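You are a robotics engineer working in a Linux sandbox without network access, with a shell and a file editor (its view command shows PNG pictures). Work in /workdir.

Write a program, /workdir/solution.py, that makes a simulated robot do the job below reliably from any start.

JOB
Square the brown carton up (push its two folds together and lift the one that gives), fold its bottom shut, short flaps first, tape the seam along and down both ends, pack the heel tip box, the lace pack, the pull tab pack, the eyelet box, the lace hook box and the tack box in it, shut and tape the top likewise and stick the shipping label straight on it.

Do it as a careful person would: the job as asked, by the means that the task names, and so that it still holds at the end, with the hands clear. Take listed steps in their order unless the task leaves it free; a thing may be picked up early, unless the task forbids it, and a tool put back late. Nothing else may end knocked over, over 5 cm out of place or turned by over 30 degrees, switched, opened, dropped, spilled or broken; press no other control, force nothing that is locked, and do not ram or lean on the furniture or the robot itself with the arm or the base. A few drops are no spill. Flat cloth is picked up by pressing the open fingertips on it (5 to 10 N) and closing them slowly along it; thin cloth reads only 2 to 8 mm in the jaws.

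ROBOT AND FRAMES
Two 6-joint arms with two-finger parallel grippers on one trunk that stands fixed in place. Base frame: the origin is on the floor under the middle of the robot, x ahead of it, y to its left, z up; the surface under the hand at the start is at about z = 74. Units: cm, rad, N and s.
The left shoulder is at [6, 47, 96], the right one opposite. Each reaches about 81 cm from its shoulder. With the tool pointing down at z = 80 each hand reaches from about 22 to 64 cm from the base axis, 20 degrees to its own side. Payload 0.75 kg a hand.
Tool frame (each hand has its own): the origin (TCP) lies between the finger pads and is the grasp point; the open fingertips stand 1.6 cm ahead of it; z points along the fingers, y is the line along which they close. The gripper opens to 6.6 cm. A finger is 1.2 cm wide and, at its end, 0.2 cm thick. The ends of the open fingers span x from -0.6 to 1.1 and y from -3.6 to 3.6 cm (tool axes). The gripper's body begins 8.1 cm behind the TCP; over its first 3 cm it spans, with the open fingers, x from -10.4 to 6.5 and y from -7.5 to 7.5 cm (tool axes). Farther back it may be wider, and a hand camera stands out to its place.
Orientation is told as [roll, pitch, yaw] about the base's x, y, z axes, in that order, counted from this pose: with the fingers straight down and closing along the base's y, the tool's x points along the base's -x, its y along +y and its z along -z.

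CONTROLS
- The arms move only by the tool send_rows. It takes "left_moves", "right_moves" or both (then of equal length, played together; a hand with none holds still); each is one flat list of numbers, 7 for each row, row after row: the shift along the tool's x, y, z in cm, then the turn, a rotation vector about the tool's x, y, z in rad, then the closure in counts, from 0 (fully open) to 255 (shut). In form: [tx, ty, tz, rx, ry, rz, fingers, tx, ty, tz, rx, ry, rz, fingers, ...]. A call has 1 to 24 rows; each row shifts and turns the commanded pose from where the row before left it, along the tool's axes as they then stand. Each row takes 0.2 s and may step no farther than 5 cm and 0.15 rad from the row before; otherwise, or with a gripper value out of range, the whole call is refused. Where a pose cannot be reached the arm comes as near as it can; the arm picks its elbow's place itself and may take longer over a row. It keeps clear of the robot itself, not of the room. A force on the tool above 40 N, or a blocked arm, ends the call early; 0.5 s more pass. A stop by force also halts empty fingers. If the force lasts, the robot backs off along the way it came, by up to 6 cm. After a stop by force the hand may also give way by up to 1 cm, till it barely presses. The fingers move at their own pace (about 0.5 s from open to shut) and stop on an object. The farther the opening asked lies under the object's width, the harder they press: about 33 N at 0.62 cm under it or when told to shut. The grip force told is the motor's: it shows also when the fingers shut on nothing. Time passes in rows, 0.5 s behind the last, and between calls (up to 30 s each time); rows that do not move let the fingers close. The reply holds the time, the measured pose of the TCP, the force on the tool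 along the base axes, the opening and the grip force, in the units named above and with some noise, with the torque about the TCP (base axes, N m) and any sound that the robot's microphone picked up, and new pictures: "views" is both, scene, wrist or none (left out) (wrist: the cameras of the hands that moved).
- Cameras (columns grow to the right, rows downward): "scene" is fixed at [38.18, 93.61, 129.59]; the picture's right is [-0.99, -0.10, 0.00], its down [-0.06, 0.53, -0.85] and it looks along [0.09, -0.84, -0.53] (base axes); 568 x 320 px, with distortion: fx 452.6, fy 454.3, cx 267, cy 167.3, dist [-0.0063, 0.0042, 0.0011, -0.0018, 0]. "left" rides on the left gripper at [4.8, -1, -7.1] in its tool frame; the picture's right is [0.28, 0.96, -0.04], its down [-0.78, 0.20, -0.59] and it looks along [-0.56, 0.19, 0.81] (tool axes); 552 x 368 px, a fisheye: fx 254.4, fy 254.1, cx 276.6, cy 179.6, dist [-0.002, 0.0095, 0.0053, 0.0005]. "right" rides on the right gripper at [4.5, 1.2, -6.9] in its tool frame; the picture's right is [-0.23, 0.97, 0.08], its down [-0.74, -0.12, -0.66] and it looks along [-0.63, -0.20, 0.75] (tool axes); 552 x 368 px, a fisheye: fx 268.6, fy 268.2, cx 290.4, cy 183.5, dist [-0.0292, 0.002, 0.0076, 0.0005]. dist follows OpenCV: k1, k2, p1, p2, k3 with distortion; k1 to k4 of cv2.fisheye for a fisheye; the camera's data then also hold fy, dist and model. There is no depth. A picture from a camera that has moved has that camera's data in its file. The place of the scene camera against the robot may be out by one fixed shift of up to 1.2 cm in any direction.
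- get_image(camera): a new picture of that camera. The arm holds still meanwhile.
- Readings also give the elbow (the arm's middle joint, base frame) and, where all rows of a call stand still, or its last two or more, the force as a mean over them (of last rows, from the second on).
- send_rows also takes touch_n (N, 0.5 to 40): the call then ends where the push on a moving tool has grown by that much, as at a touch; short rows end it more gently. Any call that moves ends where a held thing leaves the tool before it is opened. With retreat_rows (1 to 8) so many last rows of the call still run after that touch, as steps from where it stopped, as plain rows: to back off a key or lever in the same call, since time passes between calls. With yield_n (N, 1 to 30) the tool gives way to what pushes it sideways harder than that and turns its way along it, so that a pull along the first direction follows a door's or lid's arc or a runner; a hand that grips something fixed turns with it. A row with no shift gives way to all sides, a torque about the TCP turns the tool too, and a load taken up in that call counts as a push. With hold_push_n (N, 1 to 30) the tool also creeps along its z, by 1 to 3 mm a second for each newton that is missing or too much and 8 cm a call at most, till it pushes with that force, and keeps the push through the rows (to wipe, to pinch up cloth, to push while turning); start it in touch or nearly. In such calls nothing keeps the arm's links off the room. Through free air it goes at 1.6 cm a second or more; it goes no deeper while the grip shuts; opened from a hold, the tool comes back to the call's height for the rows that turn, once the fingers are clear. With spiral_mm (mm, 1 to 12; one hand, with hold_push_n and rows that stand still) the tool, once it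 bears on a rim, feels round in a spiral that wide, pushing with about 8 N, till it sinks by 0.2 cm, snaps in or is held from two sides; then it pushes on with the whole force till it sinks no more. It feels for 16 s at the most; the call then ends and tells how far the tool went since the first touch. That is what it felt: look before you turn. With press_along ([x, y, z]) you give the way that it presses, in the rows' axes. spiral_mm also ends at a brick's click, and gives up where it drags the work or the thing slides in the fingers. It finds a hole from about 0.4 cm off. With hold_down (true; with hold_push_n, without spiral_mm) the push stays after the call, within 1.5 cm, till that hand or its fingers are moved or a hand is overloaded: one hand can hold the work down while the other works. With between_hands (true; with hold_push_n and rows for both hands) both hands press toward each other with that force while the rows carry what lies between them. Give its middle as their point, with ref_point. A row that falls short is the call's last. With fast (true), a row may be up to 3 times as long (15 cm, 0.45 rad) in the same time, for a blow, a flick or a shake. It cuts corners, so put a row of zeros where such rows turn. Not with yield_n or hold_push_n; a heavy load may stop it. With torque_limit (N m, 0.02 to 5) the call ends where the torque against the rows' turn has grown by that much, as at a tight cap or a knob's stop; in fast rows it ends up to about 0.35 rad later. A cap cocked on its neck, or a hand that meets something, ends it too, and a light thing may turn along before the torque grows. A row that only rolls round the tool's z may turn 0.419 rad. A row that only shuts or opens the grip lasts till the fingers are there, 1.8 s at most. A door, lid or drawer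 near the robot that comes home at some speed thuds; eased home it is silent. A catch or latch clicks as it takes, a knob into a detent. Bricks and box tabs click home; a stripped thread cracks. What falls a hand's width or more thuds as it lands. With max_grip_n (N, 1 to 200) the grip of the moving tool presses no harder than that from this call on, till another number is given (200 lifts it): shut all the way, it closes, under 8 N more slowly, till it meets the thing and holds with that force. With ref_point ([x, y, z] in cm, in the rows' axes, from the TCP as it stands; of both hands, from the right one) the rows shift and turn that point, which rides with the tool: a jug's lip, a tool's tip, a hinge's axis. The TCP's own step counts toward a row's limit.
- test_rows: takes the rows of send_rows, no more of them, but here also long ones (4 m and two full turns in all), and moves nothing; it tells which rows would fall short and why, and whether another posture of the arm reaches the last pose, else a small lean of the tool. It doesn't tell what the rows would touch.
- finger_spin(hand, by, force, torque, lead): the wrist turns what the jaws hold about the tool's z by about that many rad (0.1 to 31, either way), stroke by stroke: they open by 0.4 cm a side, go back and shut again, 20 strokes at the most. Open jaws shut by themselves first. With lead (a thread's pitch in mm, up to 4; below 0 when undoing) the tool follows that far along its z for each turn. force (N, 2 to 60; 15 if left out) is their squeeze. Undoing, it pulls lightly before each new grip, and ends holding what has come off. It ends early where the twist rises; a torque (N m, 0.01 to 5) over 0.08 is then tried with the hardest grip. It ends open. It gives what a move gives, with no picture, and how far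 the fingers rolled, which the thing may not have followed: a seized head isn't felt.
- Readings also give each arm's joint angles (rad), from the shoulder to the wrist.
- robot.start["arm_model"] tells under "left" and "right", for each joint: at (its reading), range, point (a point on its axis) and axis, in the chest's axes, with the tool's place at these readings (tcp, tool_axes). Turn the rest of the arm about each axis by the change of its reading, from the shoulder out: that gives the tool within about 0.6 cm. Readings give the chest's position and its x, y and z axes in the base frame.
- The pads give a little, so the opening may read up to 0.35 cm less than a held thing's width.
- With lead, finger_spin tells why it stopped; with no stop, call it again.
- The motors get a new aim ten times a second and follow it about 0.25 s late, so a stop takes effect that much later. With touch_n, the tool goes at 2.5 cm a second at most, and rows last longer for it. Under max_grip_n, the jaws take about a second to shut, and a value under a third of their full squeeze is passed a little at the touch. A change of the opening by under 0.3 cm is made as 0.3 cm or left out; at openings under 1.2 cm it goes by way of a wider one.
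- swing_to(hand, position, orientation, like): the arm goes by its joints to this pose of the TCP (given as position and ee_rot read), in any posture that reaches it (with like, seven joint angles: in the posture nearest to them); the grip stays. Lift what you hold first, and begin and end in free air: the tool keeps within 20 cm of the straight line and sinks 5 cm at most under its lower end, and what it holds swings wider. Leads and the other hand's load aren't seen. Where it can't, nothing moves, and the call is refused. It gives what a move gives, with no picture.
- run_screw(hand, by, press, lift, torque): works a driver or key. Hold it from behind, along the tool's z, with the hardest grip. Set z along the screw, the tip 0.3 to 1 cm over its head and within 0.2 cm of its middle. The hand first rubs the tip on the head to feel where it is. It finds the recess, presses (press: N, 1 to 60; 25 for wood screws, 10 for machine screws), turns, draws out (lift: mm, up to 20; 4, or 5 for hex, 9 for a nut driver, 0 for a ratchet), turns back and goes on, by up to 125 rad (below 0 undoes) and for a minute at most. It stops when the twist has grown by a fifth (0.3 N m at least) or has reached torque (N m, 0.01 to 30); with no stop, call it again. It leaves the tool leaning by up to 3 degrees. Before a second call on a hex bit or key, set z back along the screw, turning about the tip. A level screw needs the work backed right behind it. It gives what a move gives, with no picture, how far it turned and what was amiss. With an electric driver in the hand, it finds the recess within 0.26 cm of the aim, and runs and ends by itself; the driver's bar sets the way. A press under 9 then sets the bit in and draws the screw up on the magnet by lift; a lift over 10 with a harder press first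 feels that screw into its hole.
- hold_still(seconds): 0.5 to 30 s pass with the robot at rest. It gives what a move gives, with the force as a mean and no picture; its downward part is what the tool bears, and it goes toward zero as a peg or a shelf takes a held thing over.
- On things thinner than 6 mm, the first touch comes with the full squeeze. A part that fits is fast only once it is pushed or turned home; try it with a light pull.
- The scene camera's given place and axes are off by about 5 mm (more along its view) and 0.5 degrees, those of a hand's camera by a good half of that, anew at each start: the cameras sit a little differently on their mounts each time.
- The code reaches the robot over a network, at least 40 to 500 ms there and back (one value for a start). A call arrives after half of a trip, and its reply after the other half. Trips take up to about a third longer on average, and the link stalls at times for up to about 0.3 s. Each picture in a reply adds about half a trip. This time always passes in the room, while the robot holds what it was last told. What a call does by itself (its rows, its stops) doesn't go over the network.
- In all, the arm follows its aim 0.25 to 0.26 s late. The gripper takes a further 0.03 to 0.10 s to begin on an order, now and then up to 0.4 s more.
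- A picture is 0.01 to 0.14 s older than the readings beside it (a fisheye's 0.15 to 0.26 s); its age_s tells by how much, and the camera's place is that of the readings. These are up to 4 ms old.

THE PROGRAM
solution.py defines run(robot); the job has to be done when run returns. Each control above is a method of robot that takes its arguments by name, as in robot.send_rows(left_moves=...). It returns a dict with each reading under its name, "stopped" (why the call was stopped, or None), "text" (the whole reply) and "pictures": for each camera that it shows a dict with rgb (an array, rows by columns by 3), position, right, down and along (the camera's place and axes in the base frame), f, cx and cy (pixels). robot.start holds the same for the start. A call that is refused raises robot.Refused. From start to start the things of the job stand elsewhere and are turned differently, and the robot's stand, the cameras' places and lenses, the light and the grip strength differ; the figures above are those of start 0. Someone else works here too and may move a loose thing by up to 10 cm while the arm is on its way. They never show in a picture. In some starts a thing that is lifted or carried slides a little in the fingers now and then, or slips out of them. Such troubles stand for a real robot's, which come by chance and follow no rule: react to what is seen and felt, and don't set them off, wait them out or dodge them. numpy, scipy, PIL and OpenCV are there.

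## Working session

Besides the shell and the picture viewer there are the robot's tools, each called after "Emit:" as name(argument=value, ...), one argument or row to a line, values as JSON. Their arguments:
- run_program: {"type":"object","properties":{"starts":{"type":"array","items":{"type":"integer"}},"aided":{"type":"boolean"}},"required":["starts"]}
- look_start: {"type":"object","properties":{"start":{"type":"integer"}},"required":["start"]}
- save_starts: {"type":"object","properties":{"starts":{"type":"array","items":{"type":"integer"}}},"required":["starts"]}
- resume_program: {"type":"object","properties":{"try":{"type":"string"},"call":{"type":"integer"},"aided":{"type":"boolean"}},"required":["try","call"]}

Start 0 reads:
t: 0.0
left_position: [38.7, 40.3, 103.4]
left_ee_rot: [0.003, 0.009, -0.002]
left_contact_force: [-0.3, -0.2, -0.5]
left_ft_torque: [-0.06, 0.01, -0.03]
left_width: 6.6
left_grip_force: 0.0
left_joint angles: [0.202, -0.073, 0.0, 1.744, -0.002, 1.482, 0.201]
left_elbow: [9.59, 46.2, 126.39]
right_position: [28.94, -1.6, 101.03]
right_ee_rot: [-0.012, 0.007, 0.002]
right_contact_force: [-0.6, 0.1, -1.2]
right_ft_torque: [0.0, 0.05, -0.04]
right_width: 6.6
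right_grip_force: 0.0
right_joint angles: [1.103, 0.574, 0.0, 0.894, 0.0, 1.686, 1.1]
right_elbow: [15.59, -28.0, 117.9]
chest position: [0.01, -0.0, 96.0]
chest axes: [[1.0, 0.0, 0.0], [0.0, 1.0, 0.0], [0.0, 0.0, 1.0]]
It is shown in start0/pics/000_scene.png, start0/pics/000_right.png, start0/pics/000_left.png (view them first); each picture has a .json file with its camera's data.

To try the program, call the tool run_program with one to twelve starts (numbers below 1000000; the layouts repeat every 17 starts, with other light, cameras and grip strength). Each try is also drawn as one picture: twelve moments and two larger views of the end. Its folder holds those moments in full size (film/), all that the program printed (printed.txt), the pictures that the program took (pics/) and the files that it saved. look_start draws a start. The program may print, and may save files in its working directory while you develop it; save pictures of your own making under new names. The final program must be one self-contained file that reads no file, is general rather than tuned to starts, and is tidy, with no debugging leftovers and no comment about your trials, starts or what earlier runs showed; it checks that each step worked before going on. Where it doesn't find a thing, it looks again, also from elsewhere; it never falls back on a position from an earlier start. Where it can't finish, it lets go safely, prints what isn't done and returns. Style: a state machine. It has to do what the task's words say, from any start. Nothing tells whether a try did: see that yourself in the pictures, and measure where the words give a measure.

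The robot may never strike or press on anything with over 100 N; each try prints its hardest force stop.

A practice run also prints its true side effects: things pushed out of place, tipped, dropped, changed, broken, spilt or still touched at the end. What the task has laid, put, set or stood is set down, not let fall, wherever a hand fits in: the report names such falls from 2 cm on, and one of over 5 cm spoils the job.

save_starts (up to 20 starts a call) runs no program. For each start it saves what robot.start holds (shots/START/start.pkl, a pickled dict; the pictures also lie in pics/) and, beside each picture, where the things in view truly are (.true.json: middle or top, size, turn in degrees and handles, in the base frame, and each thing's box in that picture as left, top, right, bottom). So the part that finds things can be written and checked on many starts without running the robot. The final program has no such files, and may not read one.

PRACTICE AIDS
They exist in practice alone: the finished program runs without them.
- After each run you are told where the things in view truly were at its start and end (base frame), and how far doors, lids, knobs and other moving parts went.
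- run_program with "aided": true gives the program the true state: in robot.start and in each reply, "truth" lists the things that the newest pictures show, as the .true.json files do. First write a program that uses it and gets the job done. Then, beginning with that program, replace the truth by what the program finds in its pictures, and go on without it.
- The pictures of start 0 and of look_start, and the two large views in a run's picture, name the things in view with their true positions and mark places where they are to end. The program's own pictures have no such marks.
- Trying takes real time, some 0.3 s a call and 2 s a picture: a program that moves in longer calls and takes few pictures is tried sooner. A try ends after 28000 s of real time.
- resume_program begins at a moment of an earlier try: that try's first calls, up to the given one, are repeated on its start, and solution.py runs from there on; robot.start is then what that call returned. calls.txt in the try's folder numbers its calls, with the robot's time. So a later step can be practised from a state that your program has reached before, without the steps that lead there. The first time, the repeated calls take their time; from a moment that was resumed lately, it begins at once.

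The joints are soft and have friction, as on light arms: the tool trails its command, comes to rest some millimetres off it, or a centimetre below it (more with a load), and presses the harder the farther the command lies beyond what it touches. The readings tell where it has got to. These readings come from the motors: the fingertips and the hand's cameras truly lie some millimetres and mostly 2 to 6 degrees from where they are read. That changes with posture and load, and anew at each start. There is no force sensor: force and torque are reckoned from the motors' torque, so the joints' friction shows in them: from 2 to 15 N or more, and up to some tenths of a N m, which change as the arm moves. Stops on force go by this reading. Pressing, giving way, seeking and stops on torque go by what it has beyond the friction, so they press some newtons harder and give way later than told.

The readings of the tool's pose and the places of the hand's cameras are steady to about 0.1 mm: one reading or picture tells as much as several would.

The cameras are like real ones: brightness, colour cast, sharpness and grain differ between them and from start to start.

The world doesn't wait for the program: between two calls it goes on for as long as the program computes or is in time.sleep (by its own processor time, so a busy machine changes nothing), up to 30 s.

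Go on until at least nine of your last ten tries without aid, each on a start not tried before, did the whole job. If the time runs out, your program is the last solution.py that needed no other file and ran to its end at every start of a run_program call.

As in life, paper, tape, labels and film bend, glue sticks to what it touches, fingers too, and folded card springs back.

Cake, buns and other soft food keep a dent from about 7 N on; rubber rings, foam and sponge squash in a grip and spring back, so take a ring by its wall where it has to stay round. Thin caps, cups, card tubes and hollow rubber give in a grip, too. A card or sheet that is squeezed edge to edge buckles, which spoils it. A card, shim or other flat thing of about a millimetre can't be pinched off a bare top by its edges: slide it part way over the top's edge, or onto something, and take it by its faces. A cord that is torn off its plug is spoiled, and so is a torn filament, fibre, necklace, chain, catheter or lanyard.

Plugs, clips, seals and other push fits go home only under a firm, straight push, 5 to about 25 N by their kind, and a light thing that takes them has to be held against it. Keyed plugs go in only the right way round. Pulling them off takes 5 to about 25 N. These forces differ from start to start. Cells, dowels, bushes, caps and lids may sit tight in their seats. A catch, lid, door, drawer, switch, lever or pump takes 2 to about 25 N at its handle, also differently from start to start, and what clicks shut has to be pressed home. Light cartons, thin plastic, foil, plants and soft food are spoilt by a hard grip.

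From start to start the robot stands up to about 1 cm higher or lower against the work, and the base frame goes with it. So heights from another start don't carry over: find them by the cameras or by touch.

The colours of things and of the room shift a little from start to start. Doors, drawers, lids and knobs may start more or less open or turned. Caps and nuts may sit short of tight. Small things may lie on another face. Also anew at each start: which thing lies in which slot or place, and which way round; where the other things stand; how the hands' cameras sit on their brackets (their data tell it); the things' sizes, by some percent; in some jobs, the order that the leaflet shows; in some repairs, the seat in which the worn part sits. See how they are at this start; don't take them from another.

```bash
cd /workdir; ls -laR . | head -50; cat start0/pics/*.json; nproc; free -g; python3 -V
```

```text
.:
total 16
drwxr-xr-x  4 agent agent 4096 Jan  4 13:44 .
drwxr-xr-x 22 root  root  4096 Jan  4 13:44 ..
drwxr-xr-x  2 agent agent 4096 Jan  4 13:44 pics
drwxr-xr-x  3 agent agent 4096 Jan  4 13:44 start0

./pics:
total 8
drwxr-xr-x 2 agent agent 4096 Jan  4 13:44 .
drwxr-xr-x 4 agent agent 4096 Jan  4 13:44 ..

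./start0:
total 12
drwxr-xr-x 3 agent agent 4096 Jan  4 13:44 .
drwxr-xr-x 4 agent agent 4096 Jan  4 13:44 ..
drwxr-xr-x 2 agent agent 4096 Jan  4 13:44 pics

./start0/pics:
total 880
drwxr-xr-x 2 agent agent   4096 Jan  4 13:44 .
drwxr-xr-x 3 agent agent   4096 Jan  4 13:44 ..
-rw-r--r-- 1 agent agent    271 Jan  1  1970 000_left.json
-rw-r--r-- 1 agent agent 272005 Jan  1  1970 000_left.png
-rw-r--r-- 1 agent agent    270 Jan  1  1970 000_right.json
-rw-r--r-- 1 agent agent 289439 Jan  1  1970 000_right.png
-rw-r--r-- 1 agent agent    276 Jan  1  1970 000_scene.json
-rw-r--r-- 1 agent agent 314243 Jan  1  1970 000_scene.png
{"position": [33.98, 39.28, 110.44], "right": [-0.2781, 0.9595, 0.0444], "down": [0.7876, 0.2014, 0.5823], "along": [0.5499, 0.1968, -0.8118], "f": 254.4, "cx": 276.6, "cy": 179.6, "fy": 254.1, "dist": [-0.002, 0.0095, 0.0053, 0.0005], "model": "fisheye", "age_s": 0.221}{"position": [24.52, -0.4, 107.83], "right": [0.223, 0.9707, -0.0889], "down": [0.7474, -0.1117, 0.6548], "along": [0.6257, -0.2126, -0.7505], "f": 268.6, "cx": 290.4, "cy": 183.5, "fy": 268.2, "dist": [-0.0292, 0.002, 0.0076, 0.0005], "model": "fisheye", "age_s": 0.18}{"position": [38.18, 93.61, 129.59], "right": [-0.9946, -0.1037, 0.0], "down": [-0.0553, 0.5307, -0.8458], "along": [0.0877, -0.8412, -0.5336], "f": 452.6, "cx": 267.0, "cy": 167.3, "fy": 454.3, "dist": [-0.0063, 0.0042, 0.0011, -0.0018, 0], "model": "radial", "age_s": 0.071}2
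               total        used        free      shared  buff/cache   available
Mem:               3           0           3           0           0           3
Swap:              0           0           0
Python 3.13.15
```

View /workdir/start0/pics/000_scene.png

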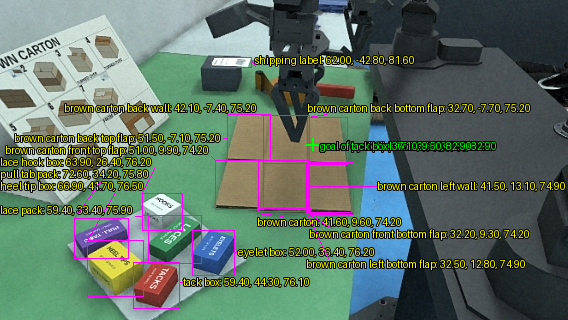

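View /workdir/start0/pics/000_right.png

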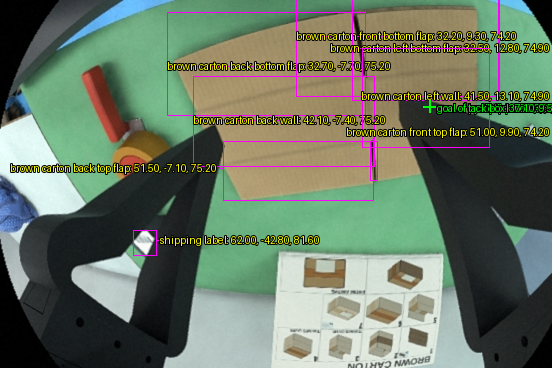

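View /workdir/start0/pics/000_left.png

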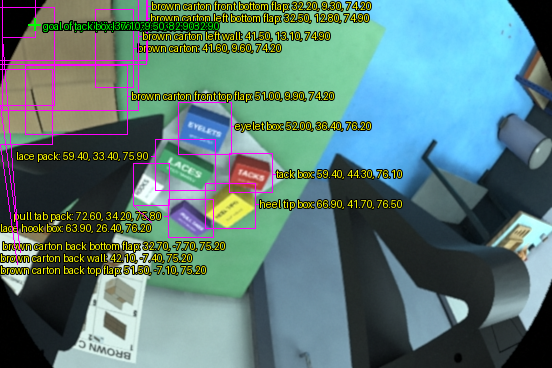

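Emit:
save_starts(
  starts=[0,1,2,3,4,5,6,7,8,9,10,11,12,13,14,15,16],
)

```text
shots/0: start.pkl, pics/000_scene.true.json, pics/000_right.true.json, pics/000_left.true.json
shots/1: start.pkl, pics/000_scene.true.json, pics/000_right.true.json, pics/000_left.true.json
shots/2: start.pkl, pics/000_scene.true.json, pics/000_right.true.json, pics/000_left.true.json
shots/3: start.pkl, pics/000_scene.true.json, pics/000_right.true.json, pics/000_left.true.json
shots/4: start.pkl, pics/000_scene.true.json, pics/000_right.true.json, pics/000_left.true.json
shots/5: start.pkl, pics/000_scene.true.json, pics/000_right.true.json, pics/000_left.true.json
shots/6: start.pkl, pics/000_scene.true.json, pics/000_right.true.json, pics/000_left.true.json
shots/7: start.pkl, pics/000_scene.true.json, pics/000_right.true.json, pics/000_left.true.json
shots/8: start.pkl, pics/000_scene.true.json, pics/000_right.true.json, pics/000_left.true.json
shots/9: start.pkl, pics/000_scene.true.json, pics/000_right.true.json, pics/000_left.true.json
shots/10: start.pkl, pics/000_scene.true.json, pics/000_right.true.json, pics/000_left.true.json
shots/11: start.pkl, pics/000_scene.true.json, pics/000_right.true.json, pics/000_left.true.json
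shots/12: start.pkl, pics/000_scene.true.json, pics/000_right.true.json, pics/000_left.true.json
shots/13: start.pkl, pics/000_scene.true.json, pics/000_right.true.json, pics/000_left.true.json
shots/14: start.pkl, pics/000_scene.true.json, pics/000_right.true.json, pics/000_left.true.json
shots/15: start.pkl, pics/000_scene.true.json, pics/000_right.true.json, pics/000_left.true.json
shots/16: start.pkl, pics/000_scene.true.json, pics/000_right.true.json, pics/000_left.true.json
```

Emit:
look_start(
  start=0,
)

```text
t: 0.0
left_position: [38.7, 40.3, 103.4]
left_ee_rot: [0.003, 0.009, -0.002]
left_contact_force: [-0.3, -0.2, -0.5]
left_ft_torque: [-0.06, 0.01, -0.03]
left_width: 6.6
left_grip_force: 0.0
left_joint angles: [0.202, -0.073, 0.0, 1.744, -0.002, 1.482, 0.201]
left_elbow: [9.59, 46.2, 126.39]
right_position: [28.94, -1.6, 101.03]
right_ee_rot: [-0.012, 0.007, 0.002]
right_contact_force: [-0.6, 0.1, -1.2]
right_ft_torque: [0.0, 0.05, -0.04]
right_width: 6.6
right_grip_force: 0.0
right_joint angles: [1.103, 0.574, 0.0, 0.894, 0.0, 1.686, 1.1]
right_elbow: [15.59, -28.0, 117.9]
chest position: [0.01, -0.0, 96.0]
chest axes: [[1.0, 0.0, 0.0], [0.0, 1.0, 0.0], [0.0, 0.0, 1.0]]
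pictures: runs/002_start0/pics/000_scene.png, runs/002_start0/pics/000_right.png, runs/002_start0/pics/000_left.png
```

```bash
cd /workdir; ls shots/0 shots/0/pics; python3 -c "
import json
for c in ['scene','right','left']:
    d=json.load(open(f'shots/0/pics/000_{c}.true.json'))
    print(c,type(d))
    if isinstance(d,dict):
        for k,v in d.items():
            if isinstance(v,list):
                for x in v: print(' ',k,x)
            else: print(k,v)
    else:
        for x in d: print(x)
import pickle
s=pickle.load(open('shots/0/start.pkl','rb'))
for k,v in s.items():
    if k=='pictures':
        for c,p in v.items(): print(c,{a:(b.shape if a=='rgb' else b) for a,b in p.items()})
    else: print(k,repr(v))
"; pip list 2>/dev/null
```

```text
shots/0:
pics
start.pkl

shots/0/pics:
000_left.json
000_left.png
000_left.true.json
000_right.json
000_right.png
000_right.true.json
000_scene.json
000_scene.png
000_scene.true.json
scene <class 'dict'>
time_s 0.0
  things {'name': 'brown carton', 'centre': [41.6, 9.6, 74.2], 'size': [24.0, 10.1, 0.4], 'yaw': -88.0, 'tilt': 0, 'foot_top_z': [74.0, 74.4], 'box': [257, 208, 310, 213]}
  things {'name': 'heel tip box', 'centre': [66.9, 41.7, 76.5], 'size': [7.4, 5.3, 3.7], 'yaw': 143.0, 'tilt': 0, 'foot_top_z': [74.6, 78.3], 'box': [87, 240, 143, 296]}
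  things {'name': 'brown carton inside', 'top': [37.1, 9.5, 82.9], 'size': [22.8, 15.8], 'yaw': -88.0}
  things {'name': 'lace pack', 'centre': [59.4, 33.4, 75.9], 'size': [8.9, 4.2, 2.6], 'yaw': 64.0, 'tilt': 0, 'foot_top_z': [74.6, 77.3], 'box': [148, 215, 201, 263]}
  things {'name': 'pull tab pack', 'centre': [72.6, 34.2, 75.8], 'size': [7.9, 4.2, 2.3], 'yaw': 44.0, 'tilt': 0, 'foot_top_z': [74.6, 76.9], 'box': [74, 218, 128, 258]}
  things {'name': 'eyelet box', 'centre': [52.0, 36.4, 76.2], 'size': [6.4, 4.8, 3.2], 'yaw': 74.0, 'tilt': 0, 'foot_top_z': [74.6, 77.8], 'box': [192, 230, 234, 275]}
  things {'name': 'lace hook box', 'centre': [63.9, 26.4, 76.2], 'size': [5.8, 4.8, 3.2], 'yaw': 145.0, 'tilt': 0, 'foot_top_z': [74.6, 77.8], 'box': [142, 193, 182, 230]}
  things {'name': 'tack box', 'centre': [59.4, 44.3, 76.1], 'size': [5.8, 4.2, 3.0], 'yaw': 78.0, 'tilt': 0, 'foot_top_z': [74.6, 77.6], 'box': [133, 262, 179, 308]}
  things {'name': 'shipping label', 'centre': [62.0, -42.8, 81.6], 'size': [7.6, 11.4, 0.0], 'yaw': -89.0, 'tilt': 0, 'foot_top_z': [81.5, 81.6], 'box': [211, 57, 251, 67]}
  things {'name': 'brown carton back bottom flap', 'centre': [32.7, -7.7, 75.2], 'handles': [[29.4, -11.7, 75.2]], 'moves': 'turns', 'axis': [0.03, -1.0, 0.0], 'pivot': [37.0, -7.5, 75.2], 'now': 0.0, 'shut_open': [90.0, 0.0], 'box': [307, 117, 347, 164]}
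  things {'name': 'brown carton front bottom flap', 'centre': [32.2, 9.3, 74.2], 'handles': [[28.6, 13.1, 74.2]], 'moves': 'turns', 'axis': [-0.03, 1.0, 0.0], 'pivot': [36.5, 9.4, 74.2], 'now': 0.0, 'shut_open': [90.0, 0.0], 'box': [309, 162, 353, 214]}
  things {'name': 'brown carton left bottom flap', 'centre': [32.5, 12.8, 74.9], 'handles': [[29.1, 10.0, 75.0]], 'moves': 'turns', 'axis': [0.03, -1.0, 0.03], 'pivot': [36.8, 13.0, 74.9], 'now': 0.0, 'shut_open': [90.0, 0.0], 'box': [306, 163, 351, 212]}
  things {'name': 'brown carton back wall', 'centre': [42.1, -7.4, 75.2], 'moves': 'turns', 'axis': [-1.0, -0.03, 0.0], 'pivot': [42.5, -19.4, 75.0], 'now': 178.0, 'shut_open': [90.0, 0.0], 'box': [263, 115, 309, 163]}
  things {'name': 'brown carton left wall', 'centre': [41.5, 13.1, 74.9], 'moves': 'turns', 'axis': [-1.0, -0.03, 0.0], 'pivot': [41.7, 4.6, 75.0], 'now': 2.0, 'shut_open': [90.0, 0.0], 'box': [258, 160, 308, 211]}
  things {'name': 'brown carton back top flap', 'centre': [51.5, -7.1, 75.2], 'handles': [[55.0, -7.0, 75.2]], 'moves': 'turns', 'axis': [-0.03, 1.0, 0.0], 'pivot': [47.2, -7.2, 75.2], 'now': 0.0, 'shut_open': [90.0, 0.0], 'box': [227, 114, 270, 160]}
  things {'name': 'brown carton front top flap', 'centre': [51.0, 9.9, 74.2], 'handles': [[54.4, 10.0, 74.2]], 'moves': 'turns', 'axis': [0.03, -1.0, 0.0], 'pivot': [46.7, 9.7, 74.2], 'now': 0.0, 'shut_open': [90.0, 0.0], 'box': [215, 160, 263, 209]}
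right <class 'dict'>
time_s 0.0
  things {'name': 'brown carton', 'centre': [41.6, 9.6, 74.2], 'size': [24.0, 10.1, 0.4], 'yaw': -88.0, 'tilt': 0, 'foot_top_z': [74.0, 74.4]}
  things {'name': 'heel tip box', 'centre': [66.9, 41.7, 76.5], 'size': [7.4, 5.3, 3.7], 'yaw': 143.0, 'tilt': 0, 'foot_top_z': [74.6, 78.3]}
  things {'name': 'brown carton inside', 'top': [37.1, 9.5, 82.9], 'size': [22.8, 15.8], 'yaw': -88.0}
  things {'name': 'lace pack', 'centre': [59.4, 33.4, 75.9], 'size': [8.9, 4.2, 2.6], 'yaw': 64.0, 'tilt': 0, 'foot_top_z': [74.6, 77.3]}
  things {'name': 'pull tab pack', 'centre': [72.6, 34.2, 75.8], 'size': [7.9, 4.2, 2.3], 'yaw': 44.0, 'tilt': 0, 'foot_top_z': [74.6, 76.9]}
  things {'name': 'eyelet box', 'centre': [52.0, 36.4, 76.2], 'size': [6.4, 4.8, 3.2], 'yaw': 74.0, 'tilt': 0, 'foot_top_z': [74.6, 77.8]}
  things {'name': 'lace hook box', 'centre': [63.9, 26.4, 76.2], 'size': [5.8, 4.8, 3.2], 'yaw': 145.0, 'tilt': 0, 'foot_top_z': [74.6, 77.8]}
  things {'name': 'tack box', 'centre': [59.4, 44.3, 76.1], 'size': [5.8, 4.2, 3.0], 'yaw': 78.0, 'tilt': 0, 'foot_top_z': [74.6, 77.6]}
  things {'name': 'shipping label', 'centre': [62.0, -42.8, 81.6], 'size': [7.6, 11.4, 0.0], 'yaw': -89.0, 'tilt': 0, 'foot_top_z': [81.5, 81.6], 'box': [133, 230, 156, 255]}
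  things {'name': 'brown carton back bottom flap', 'centre': [32.7, -7.7, 75.2], 'handles': [[29.4, -11.7, 75.2]], 'moves': 'turns', 'axis': [0.03, -1.0, 0.0], 'pivot': [37.0, -7.5, 75.2], 'now': 0.0, 'shut_open': [90.0, 0.0], 'box': [167, 12, 365, 115]}
  things {'name': 'brown carton front bottom flap', 'centre': [32.2, 9.3, 74.2], 'handles': [[28.6, 13.1, 74.2]], 'moves': 'turns', 'axis': [-0.03, 1.0, 0.0], 'pivot': [36.5, 9.4, 74.2], 'now': 0.0, 'shut_open': [90.0, 0.0], 'box': [296, -25, 498, 96]}
  things {'name': 'brown carton left bottom flap', 'centre': [32.5, 12.8, 74.9], 'handles': [[29.1, 10.0, 75.0]], 'moves': 'turns', 'axis': [0.03, -1.0, 0.03], 'pivot': [36.8, 13.0, 74.9], 'now': 0.0, 'shut_open': [90.0, 0.0], 'box': [352, -19, 499, 100]}
  things {'name': 'brown carton back wall', 'centre': [42.1, -7.4, 75.2], 'moves': 'turns', 'axis': [-1.0, -0.03, 0.0], 'pivot': [42.5, -19.4, 75.0], 'now': 178.0, 'shut_open': [90.0, 0.0], 'box': [193, 76, 374, 166]}
  things {'name': 'brown carton left wall', 'centre': [41.5, 13.1, 74.9], 'moves': 'turns', 'axis': [-1.0, -0.03, 0.0], 'pivot': [41.7, 4.6, 75.0], 'now': 2.0, 'shut_open': [90.0, 0.0], 'box': [362, 48, 489, 147]}
  things {'name': 'brown carton back top flap', 'centre': [51.5, -7.1, 75.2], 'handles': [[55.0, -7.0, 75.2]], 'moves': 'turns', 'axis': [-0.03, 1.0, 0.0], 'pivot': [47.2, -7.2, 75.2], 'now': 0.0, 'shut_open': [90.0, 0.0], 'box': [223, 141, 373, 200]}
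  things {'name': 'brown carton front top flap', 'centre': [51.0, 9.9, 74.2], 'handles': [[54.4, 10.0, 74.2]], 'moves': 'turns', 'axis': [0.03, -1.0, 0.0], 'pivot': [46.7, 9.7, 74.2], 'now': 0.0, 'shut_open': [90.0, 0.0], 'box': [370, 141, 377, 180]}
left <class 'dict'>
time_s 0.0
  things {'name': 'brown carton', 'centre': [41.6, 9.6, 74.2], 'size': [24.0, 10.1, 0.4], 'yaw': -88.0, 'tilt': 0, 'foot_top_z': [74.0, 74.4], 'box': [95, 9, 133, 87]}
  things {'name': 'heel tip box', 'centre': [66.9, 41.7, 76.5], 'size': [7.4, 5.3, 3.7], 'yaw': 143.0, 'tilt': 0, 'foot_top_z': [74.6, 78.3], 'box': [205, 183, 255, 228]}
  things {'name': 'brown carton inside', 'top': [37.1, 9.5, 82.9], 'size': [22.8, 15.8], 'yaw': -88.0}
  things {'name': 'lace pack', 'centre': [59.4, 33.4, 75.9], 'size': [8.9, 4.2, 2.6], 'yaw': 64.0, 'tilt': 0, 'foot_top_z': [74.6, 77.3], 'box': [155, 139, 215, 190]}
  things {'name': 'pull tab pack', 'centre': [72.6, 34.2, 75.8], 'size': [7.9, 4.2, 2.3], 'yaw': 44.0, 'tilt': 0, 'foot_top_z': [74.6, 76.9], 'box': [168, 199, 213, 237]}
  things {'name': 'eyelet box', 'centre': [52.0, 36.4, 76.2], 'size': [6.4, 4.8, 3.2], 'yaw': 74.0, 'tilt': 0, 'foot_top_z': [74.6, 77.8], 'box': [178, 102, 231, 154]}
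  things {'name': 'lace hook box', 'centre': [63.9, 26.4, 76.2], 'size': [5.8, 4.8, 3.2], 'yaw': 145.0, 'tilt': 0, 'foot_top_z': [74.6, 77.8], 'box': [133, 163, 169, 205]}
  things {'name': 'tack box', 'centre': [59.4, 44.3, 76.1], 'size': [5.8, 4.2, 3.0], 'yaw': 78.0, 'tilt': 0, 'foot_top_z': [74.6, 77.6], 'box': [229, 153, 272, 192]}
  things {'name': 'shipping label', 'centre': [62.0, -42.8, 81.6], 'size': [7.6, 11.4, 0.0], 'yaw': -89.0, 'tilt': 0, 'foot_top_z': [81.5, 81.6]}
  things {'name': 'brown carton back bottom flap', 'centre': [32.7, -7.7, 75.2], 'handles': [[29.4, -11.7, 75.2]], 'moves': 'turns', 'axis': [0.03, -1.0, 0.0], 'pivot': [37.0, -7.5, 75.2], 'now': 0.0, 'shut_open': [90.0, 0.0], 'box': [2, -14, 35, 37]}
  things {'name': 'brown carton front bottom flap', 'centre': [32.2, 9.3, 74.2], 'handles': [[28.6, 13.1, 74.2]], 'moves': 'turns', 'axis': [-0.03, 1.0, 0.0], 'pivot': [36.5, 9.4, 74.2], 'now': 0.0, 'shut_open': [90.0, 0.0], 'box': [-4, -79, 147, 60]}
  things {'name': 'brown carton left bottom flap', 'centre': [32.5, 12.8, 74.9], 'handles': [[29.1, 10.0, 75.0]], 'moves': 'turns', 'axis': [0.03, -1.0, 0.03], 'pivot': [36.8, 13.0, 74.9], 'now': 0.0, 'shut_open': [90.0, 0.0], 'box': [-5, -78, 146, 64]}
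  things {'name': 'brown carton back wall', 'centre': [42.1, -7.4, 75.2], 'moves': 'turns', 'axis': [-1.0, -0.03, 0.0], 'pivot': [42.5, -19.4, 75.0], 'now': 178.0, 'shut_open': [90.0, 0.0], 'box': [-14, 7, 54, 105]}
  things {'name': 'brown carton left wall', 'centre': [41.5, 13.1, 74.9], 'moves': 'turns', 'axis': [-1.0, -0.03, 0.0], 'pivot': [41.7, 4.6, 75.0], 'now': 2.0, 'shut_open': [90.0, 0.0], 'box': [2, -14, 138, 110]}
  things {'name': 'brown carton back top flap', 'centre': [51.5, -7.1, 75.2], 'handles': [[55.0, -7.0, 75.2]], 'moves': 'turns', 'axis': [-0.03, 1.0, 0.0], 'pivot': [47.2, -7.2, 75.2], 'now': 0.0, 'shut_open': [90.0, 0.0], 'box': [-18, 69, 52, 144]}
  things {'name': 'brown carton front top flap', 'centre': [51.0, 9.9, 74.2], 'handles': [[54.4, 10.0, 74.2]], 'moves': 'turns', 'axis': [0.03, -1.0, 0.0], 'pivot': [46.7, 9.7, 74.2], 'now': 0.0, 'shut_open': [90.0, 0.0], 'box': [25, 65, 127, 134]}
stopped None
text 't: 0.0\nleft_position: [38.7, 40.3, 103.4]\nleft_ee_rot: [0.003, 0.009, -0.002]\nleft_contact_force: [-0.3, -0.2, -0.5]\nleft_ft_torque: [-0.06, 0.01, -0.03]\nleft_width: 6.6\nleft_grip_force: 0.0\nleft_joint angles: [0.202, -0.073, 0.0, 1.744, -0.002, 1.482, 0.201]\nleft_elbow: [9.59, 46.2, 126.39]\nright_position: [28.94, -1.6, 101.03]\nright_ee_rot: [-0.012, 0.007, 0.002]\nright_contact_force: [-0.6, 0.1, -1.2]\nright_ft_torque: [0.0, 0.05, -0.04]\nright_width: 6.6\nright_grip_force: 0.0\nright_joint angles: [1.103, 0.574, 0.0, 0.894, 0.0, 1.686, 1.1]\nright_elbow: [15.59, -28.0, 117.9]\nchest position: [0.01, -0.0, 96.0]\nchest axes: [[1.0, 0.0, 0.0], [0.0, 1.0, 0.0], [0.0, 0.0, 1.0]]'
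t 0.0
left_position [38.7, 40.3, 103.4]
left_ee_rot [0.003, 0.009, -0.002]
left_contact_force [-0.3, -0.2, -0.5]
left_ft_torque [-0.06, 0.01, -0.03]
left_width 6.6
left_grip_force 0.0
left_joint angles [0.202, -0.073, 0.0, 1.744, -0.002, 1.482, 0.201]
left_elbow [9.59, 46.2, 126.39]
right_position [28.94, -1.6, 101.03]
right_ee_rot [-0.012, 0.007, 0.002]
right_contact_force [-0.6, 0.1, -1.2]
right_ft_torque [0.0, 0.05, -0.04]
right_width 6.6
right_grip_force 0.0
right_joint angles [1.103, 0.574, 0.0, 0.894, 0.0, 1.686, 1.1]
right_elbow [15.59, -28.0, 117.9]
chest position [0.01, -0.0, 96.0]
chest axes [[1.0, 0.0, 0.0], [0.0, 1.0, 0.0], [0.0, 0.0, 1.0]]
scene {'position': array([ 38.18,  93.61, 129.59]), 'right': array([-0.9946, -0.1037,  0.    ]), 'down': array([-0.0553,  0.5307, -0.8458]), 'along': array([ 0.0877, -0.8412, -0.5336]), 'f': 452.6, 'cx': 267.0, 'cy': 167.3, 'fy': 454.3, 'dist': array([-0.0063,  0.0042,  0.0011, -0.0018,  0.    ]), 'model': 'radial', 'age_s': 0.071, 'rgb': (320, 568, 3)}
right {'position': array([ 24.52,  -0.4 , 107.83]), 'right': array([ 0.223 ,  0.9707, -0.0889]), 'down': array([ 0.7474, -0.1117,  0.6548]), 'along': array([ 0.6257, -0.2126, -0.7505]), 'f': 268.6, 'cx': 290.4, 'cy': 183.5, 'fy': 268.2, 'dist': array([-0.0292,  0.002 ,  0.0076,  0.0005]), 'model': 'fisheye', 'age_s': 0.18, 'rgb': (368, 552, 3)}
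left {'position': array([ 33.98,  39.28, 110.44]), 'right': array([-0.2781,  0.9595,  0.0444]), 'down': array([0.7876, 0.2014, 0.5823]), 'along': array([ 0.5499,  0.1968, -0.8118]), 'f': 254.4, 'cx': 276.6, 'cy': 179.6, 'fy': 254.1, 'dist': array([-0.002 ,  0.0095,  0.0053,  0.0005]), 'model': 'fisheye', 'age_s': 0.221, 'rgb': (368, 552, 3)}
arm_model {'left': {'at': [0.20316, -0.074, 0.0, 1.74446, -0.00157, 1.48178, 0.20124], 'range': [[-3.05433, 3.05433], [-1.81514, 1.22173], [0.0, 0.0], [0.03491, 3.10669], [-3.05433, 3.05433], [-1.8326, 2.19911], [-3.05433, 3.05433]], 'point': [[6.0, 47.0, -4.8], [6.0, 47.0, 0.0], [6.0, 47.0, 0.0], [9.65, 46.25, 30.36], [29.14, 42.24, 28.37], [38.88, 40.23, 27.37], [38.78, 40.27, 16.9]], 'axis': [[0.0, 0.0, -1.0], [0.2017, 0.9795, 0.0], [0.0, 0.0, 0.0], [0.2017, 0.9795, 0.0], [-0.9746, 0.2007, 0.0995], [0.2018, 0.9794, 0.0015], [0.01, -0.0036, 0.9999]], 'slides': [False, False, False, False, False, False, False], 'tcp': [38.69, 40.3, 7.4], 'tool_axes': [[-1.0, 0.0011, 0.0092], [0.0011, 1.0, 0.0036], [-0.0092, 0.0036, -1.0]]}, 'right': {'at': [1.1027, 0.57474, 0.0, 0.89448, 0.0007, 1.68669, 1.09991], 'range': [[-3.05433, 3.05433], [-1.81514, 1.22173], [0.0, 0.0], [0.03491, 3.10669], [-3.05433, 3.05433], [-1.8326, 2.19911], [-3.05433, 3.05433]], 'point': [[6.0, -47.0, -4.81], [6.0, -47.0, 0.0], [6.0, -47.0, 0.0], [15.61, -27.99, 21.94], [24.59, -10.23, 23.97], [29.08, -1.35, 24.99], [29.01, -1.48, 14.51]], 'axis': [[0.0, 0.0, 1.0], [-0.8924, 0.4512, 0.0], [0.0, 0.0, 0.0], [-0.8924, 0.4512, 0.0], [0.4489, 0.8878, 0.1015], [-0.8925, 0.4511, 0.0007], [-0.0071, -0.0124, -0.9999]], 'slides': [False, False, False, False, False, False, False], 'tcp': [28.95, -1.6, 5.02], 'tool_axes': [[-1.0, -0.002, 0.0063], [-0.002, 0.9999, -0.0124], [-0.0063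, -0.0124, -0.9999]]}}
```

```bash
cd /workdir; python3 -c "
import numpy, scipy, cv2, PIL; print(numpy.__version__, scipy.__version__, cv2.__version__, PIL.__version__)
"; python3 -c "import matplotlib; print('mpl')"; which gcc g++ cc;  mkdir -p tmp; cat > tmp/mont.py <<'E'
import cv2, numpy as np, sys
def mont(files, out, cols=3, scale=1.0, label=True):
    ims=[]
    for f in files:
        im=cv2.imread(f) if isinstance(f,str) else f
        if scale!=1: im=cv2.resize(im,None,fx=scale,fy=scale,interpolation=cv2.INTER_CUBIC if scale>1 else cv2.INTER_AREA)
        im=im.copy()
        if label and isinstance(f,str): cv2.putText(im,f[-32:],(2,12),0,0.4,(0,255,255),1)
        ims.append(im)
    h=max(i.shape[0] for i in ims); w=max(i.shape[1] for i in ims)
    rows=(len(ims)+cols-1)//cols
    M=np.zeros((rows*h,cols*w,3),np.uint8)
    for k,i in enumerate(ims):
        M[(k//cols)*h:(k//cols)*h+i.shape[0],(k%cols)*w:(k%cols)*w+i.shape[1]]=i
    cv2.imwrite(out,M)
if __name__=='__main__':
    mont(sys.argv[4:],sys.argv[1],int(sys.argv[2]),float(sys.argv[3]))
E
python3 tmp/mont.py tmp/a.png 3 1 shots/{0,1,2,3,4,5,6,7,8}/pics/000_scene.png
python3 tmp/mont.py tmp/b.png 3 1 shots/{9,10,11,12,13,14,15,16}/pics/000_scene.png
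python3 tmp/mont.py tmp/c.png 1 3 shots/0/pics/000_scene.png
python3 tmp/mont.py tmp/d.png 1 3 shots/0/pics/000_right.png
```

```text
2.3.5 1.16.1 4.12.0 12.3.0Traceback (most recent call last):
  File "<string>", line 1, in <module>
    import matplotlib; print('mpl')
    ^^^^^^^^^^^^^^^^^
ModuleNotFoundError: No module named 'matplotlib'
which: no gcc in (/usr/local/sbin:/usr/local/bin:/usr/sbin:/usr/bin:/sbin:/bin)
which: no g++ in (/usr/local/sbin:/usr/local/bin:/usr/sbin:/usr/bin:/sbin:/bin)
which: no cc in (/usr/local/sbin:/usr/local/bin:/usr/sbin:/usr/bin:/sbin:/bin)
```

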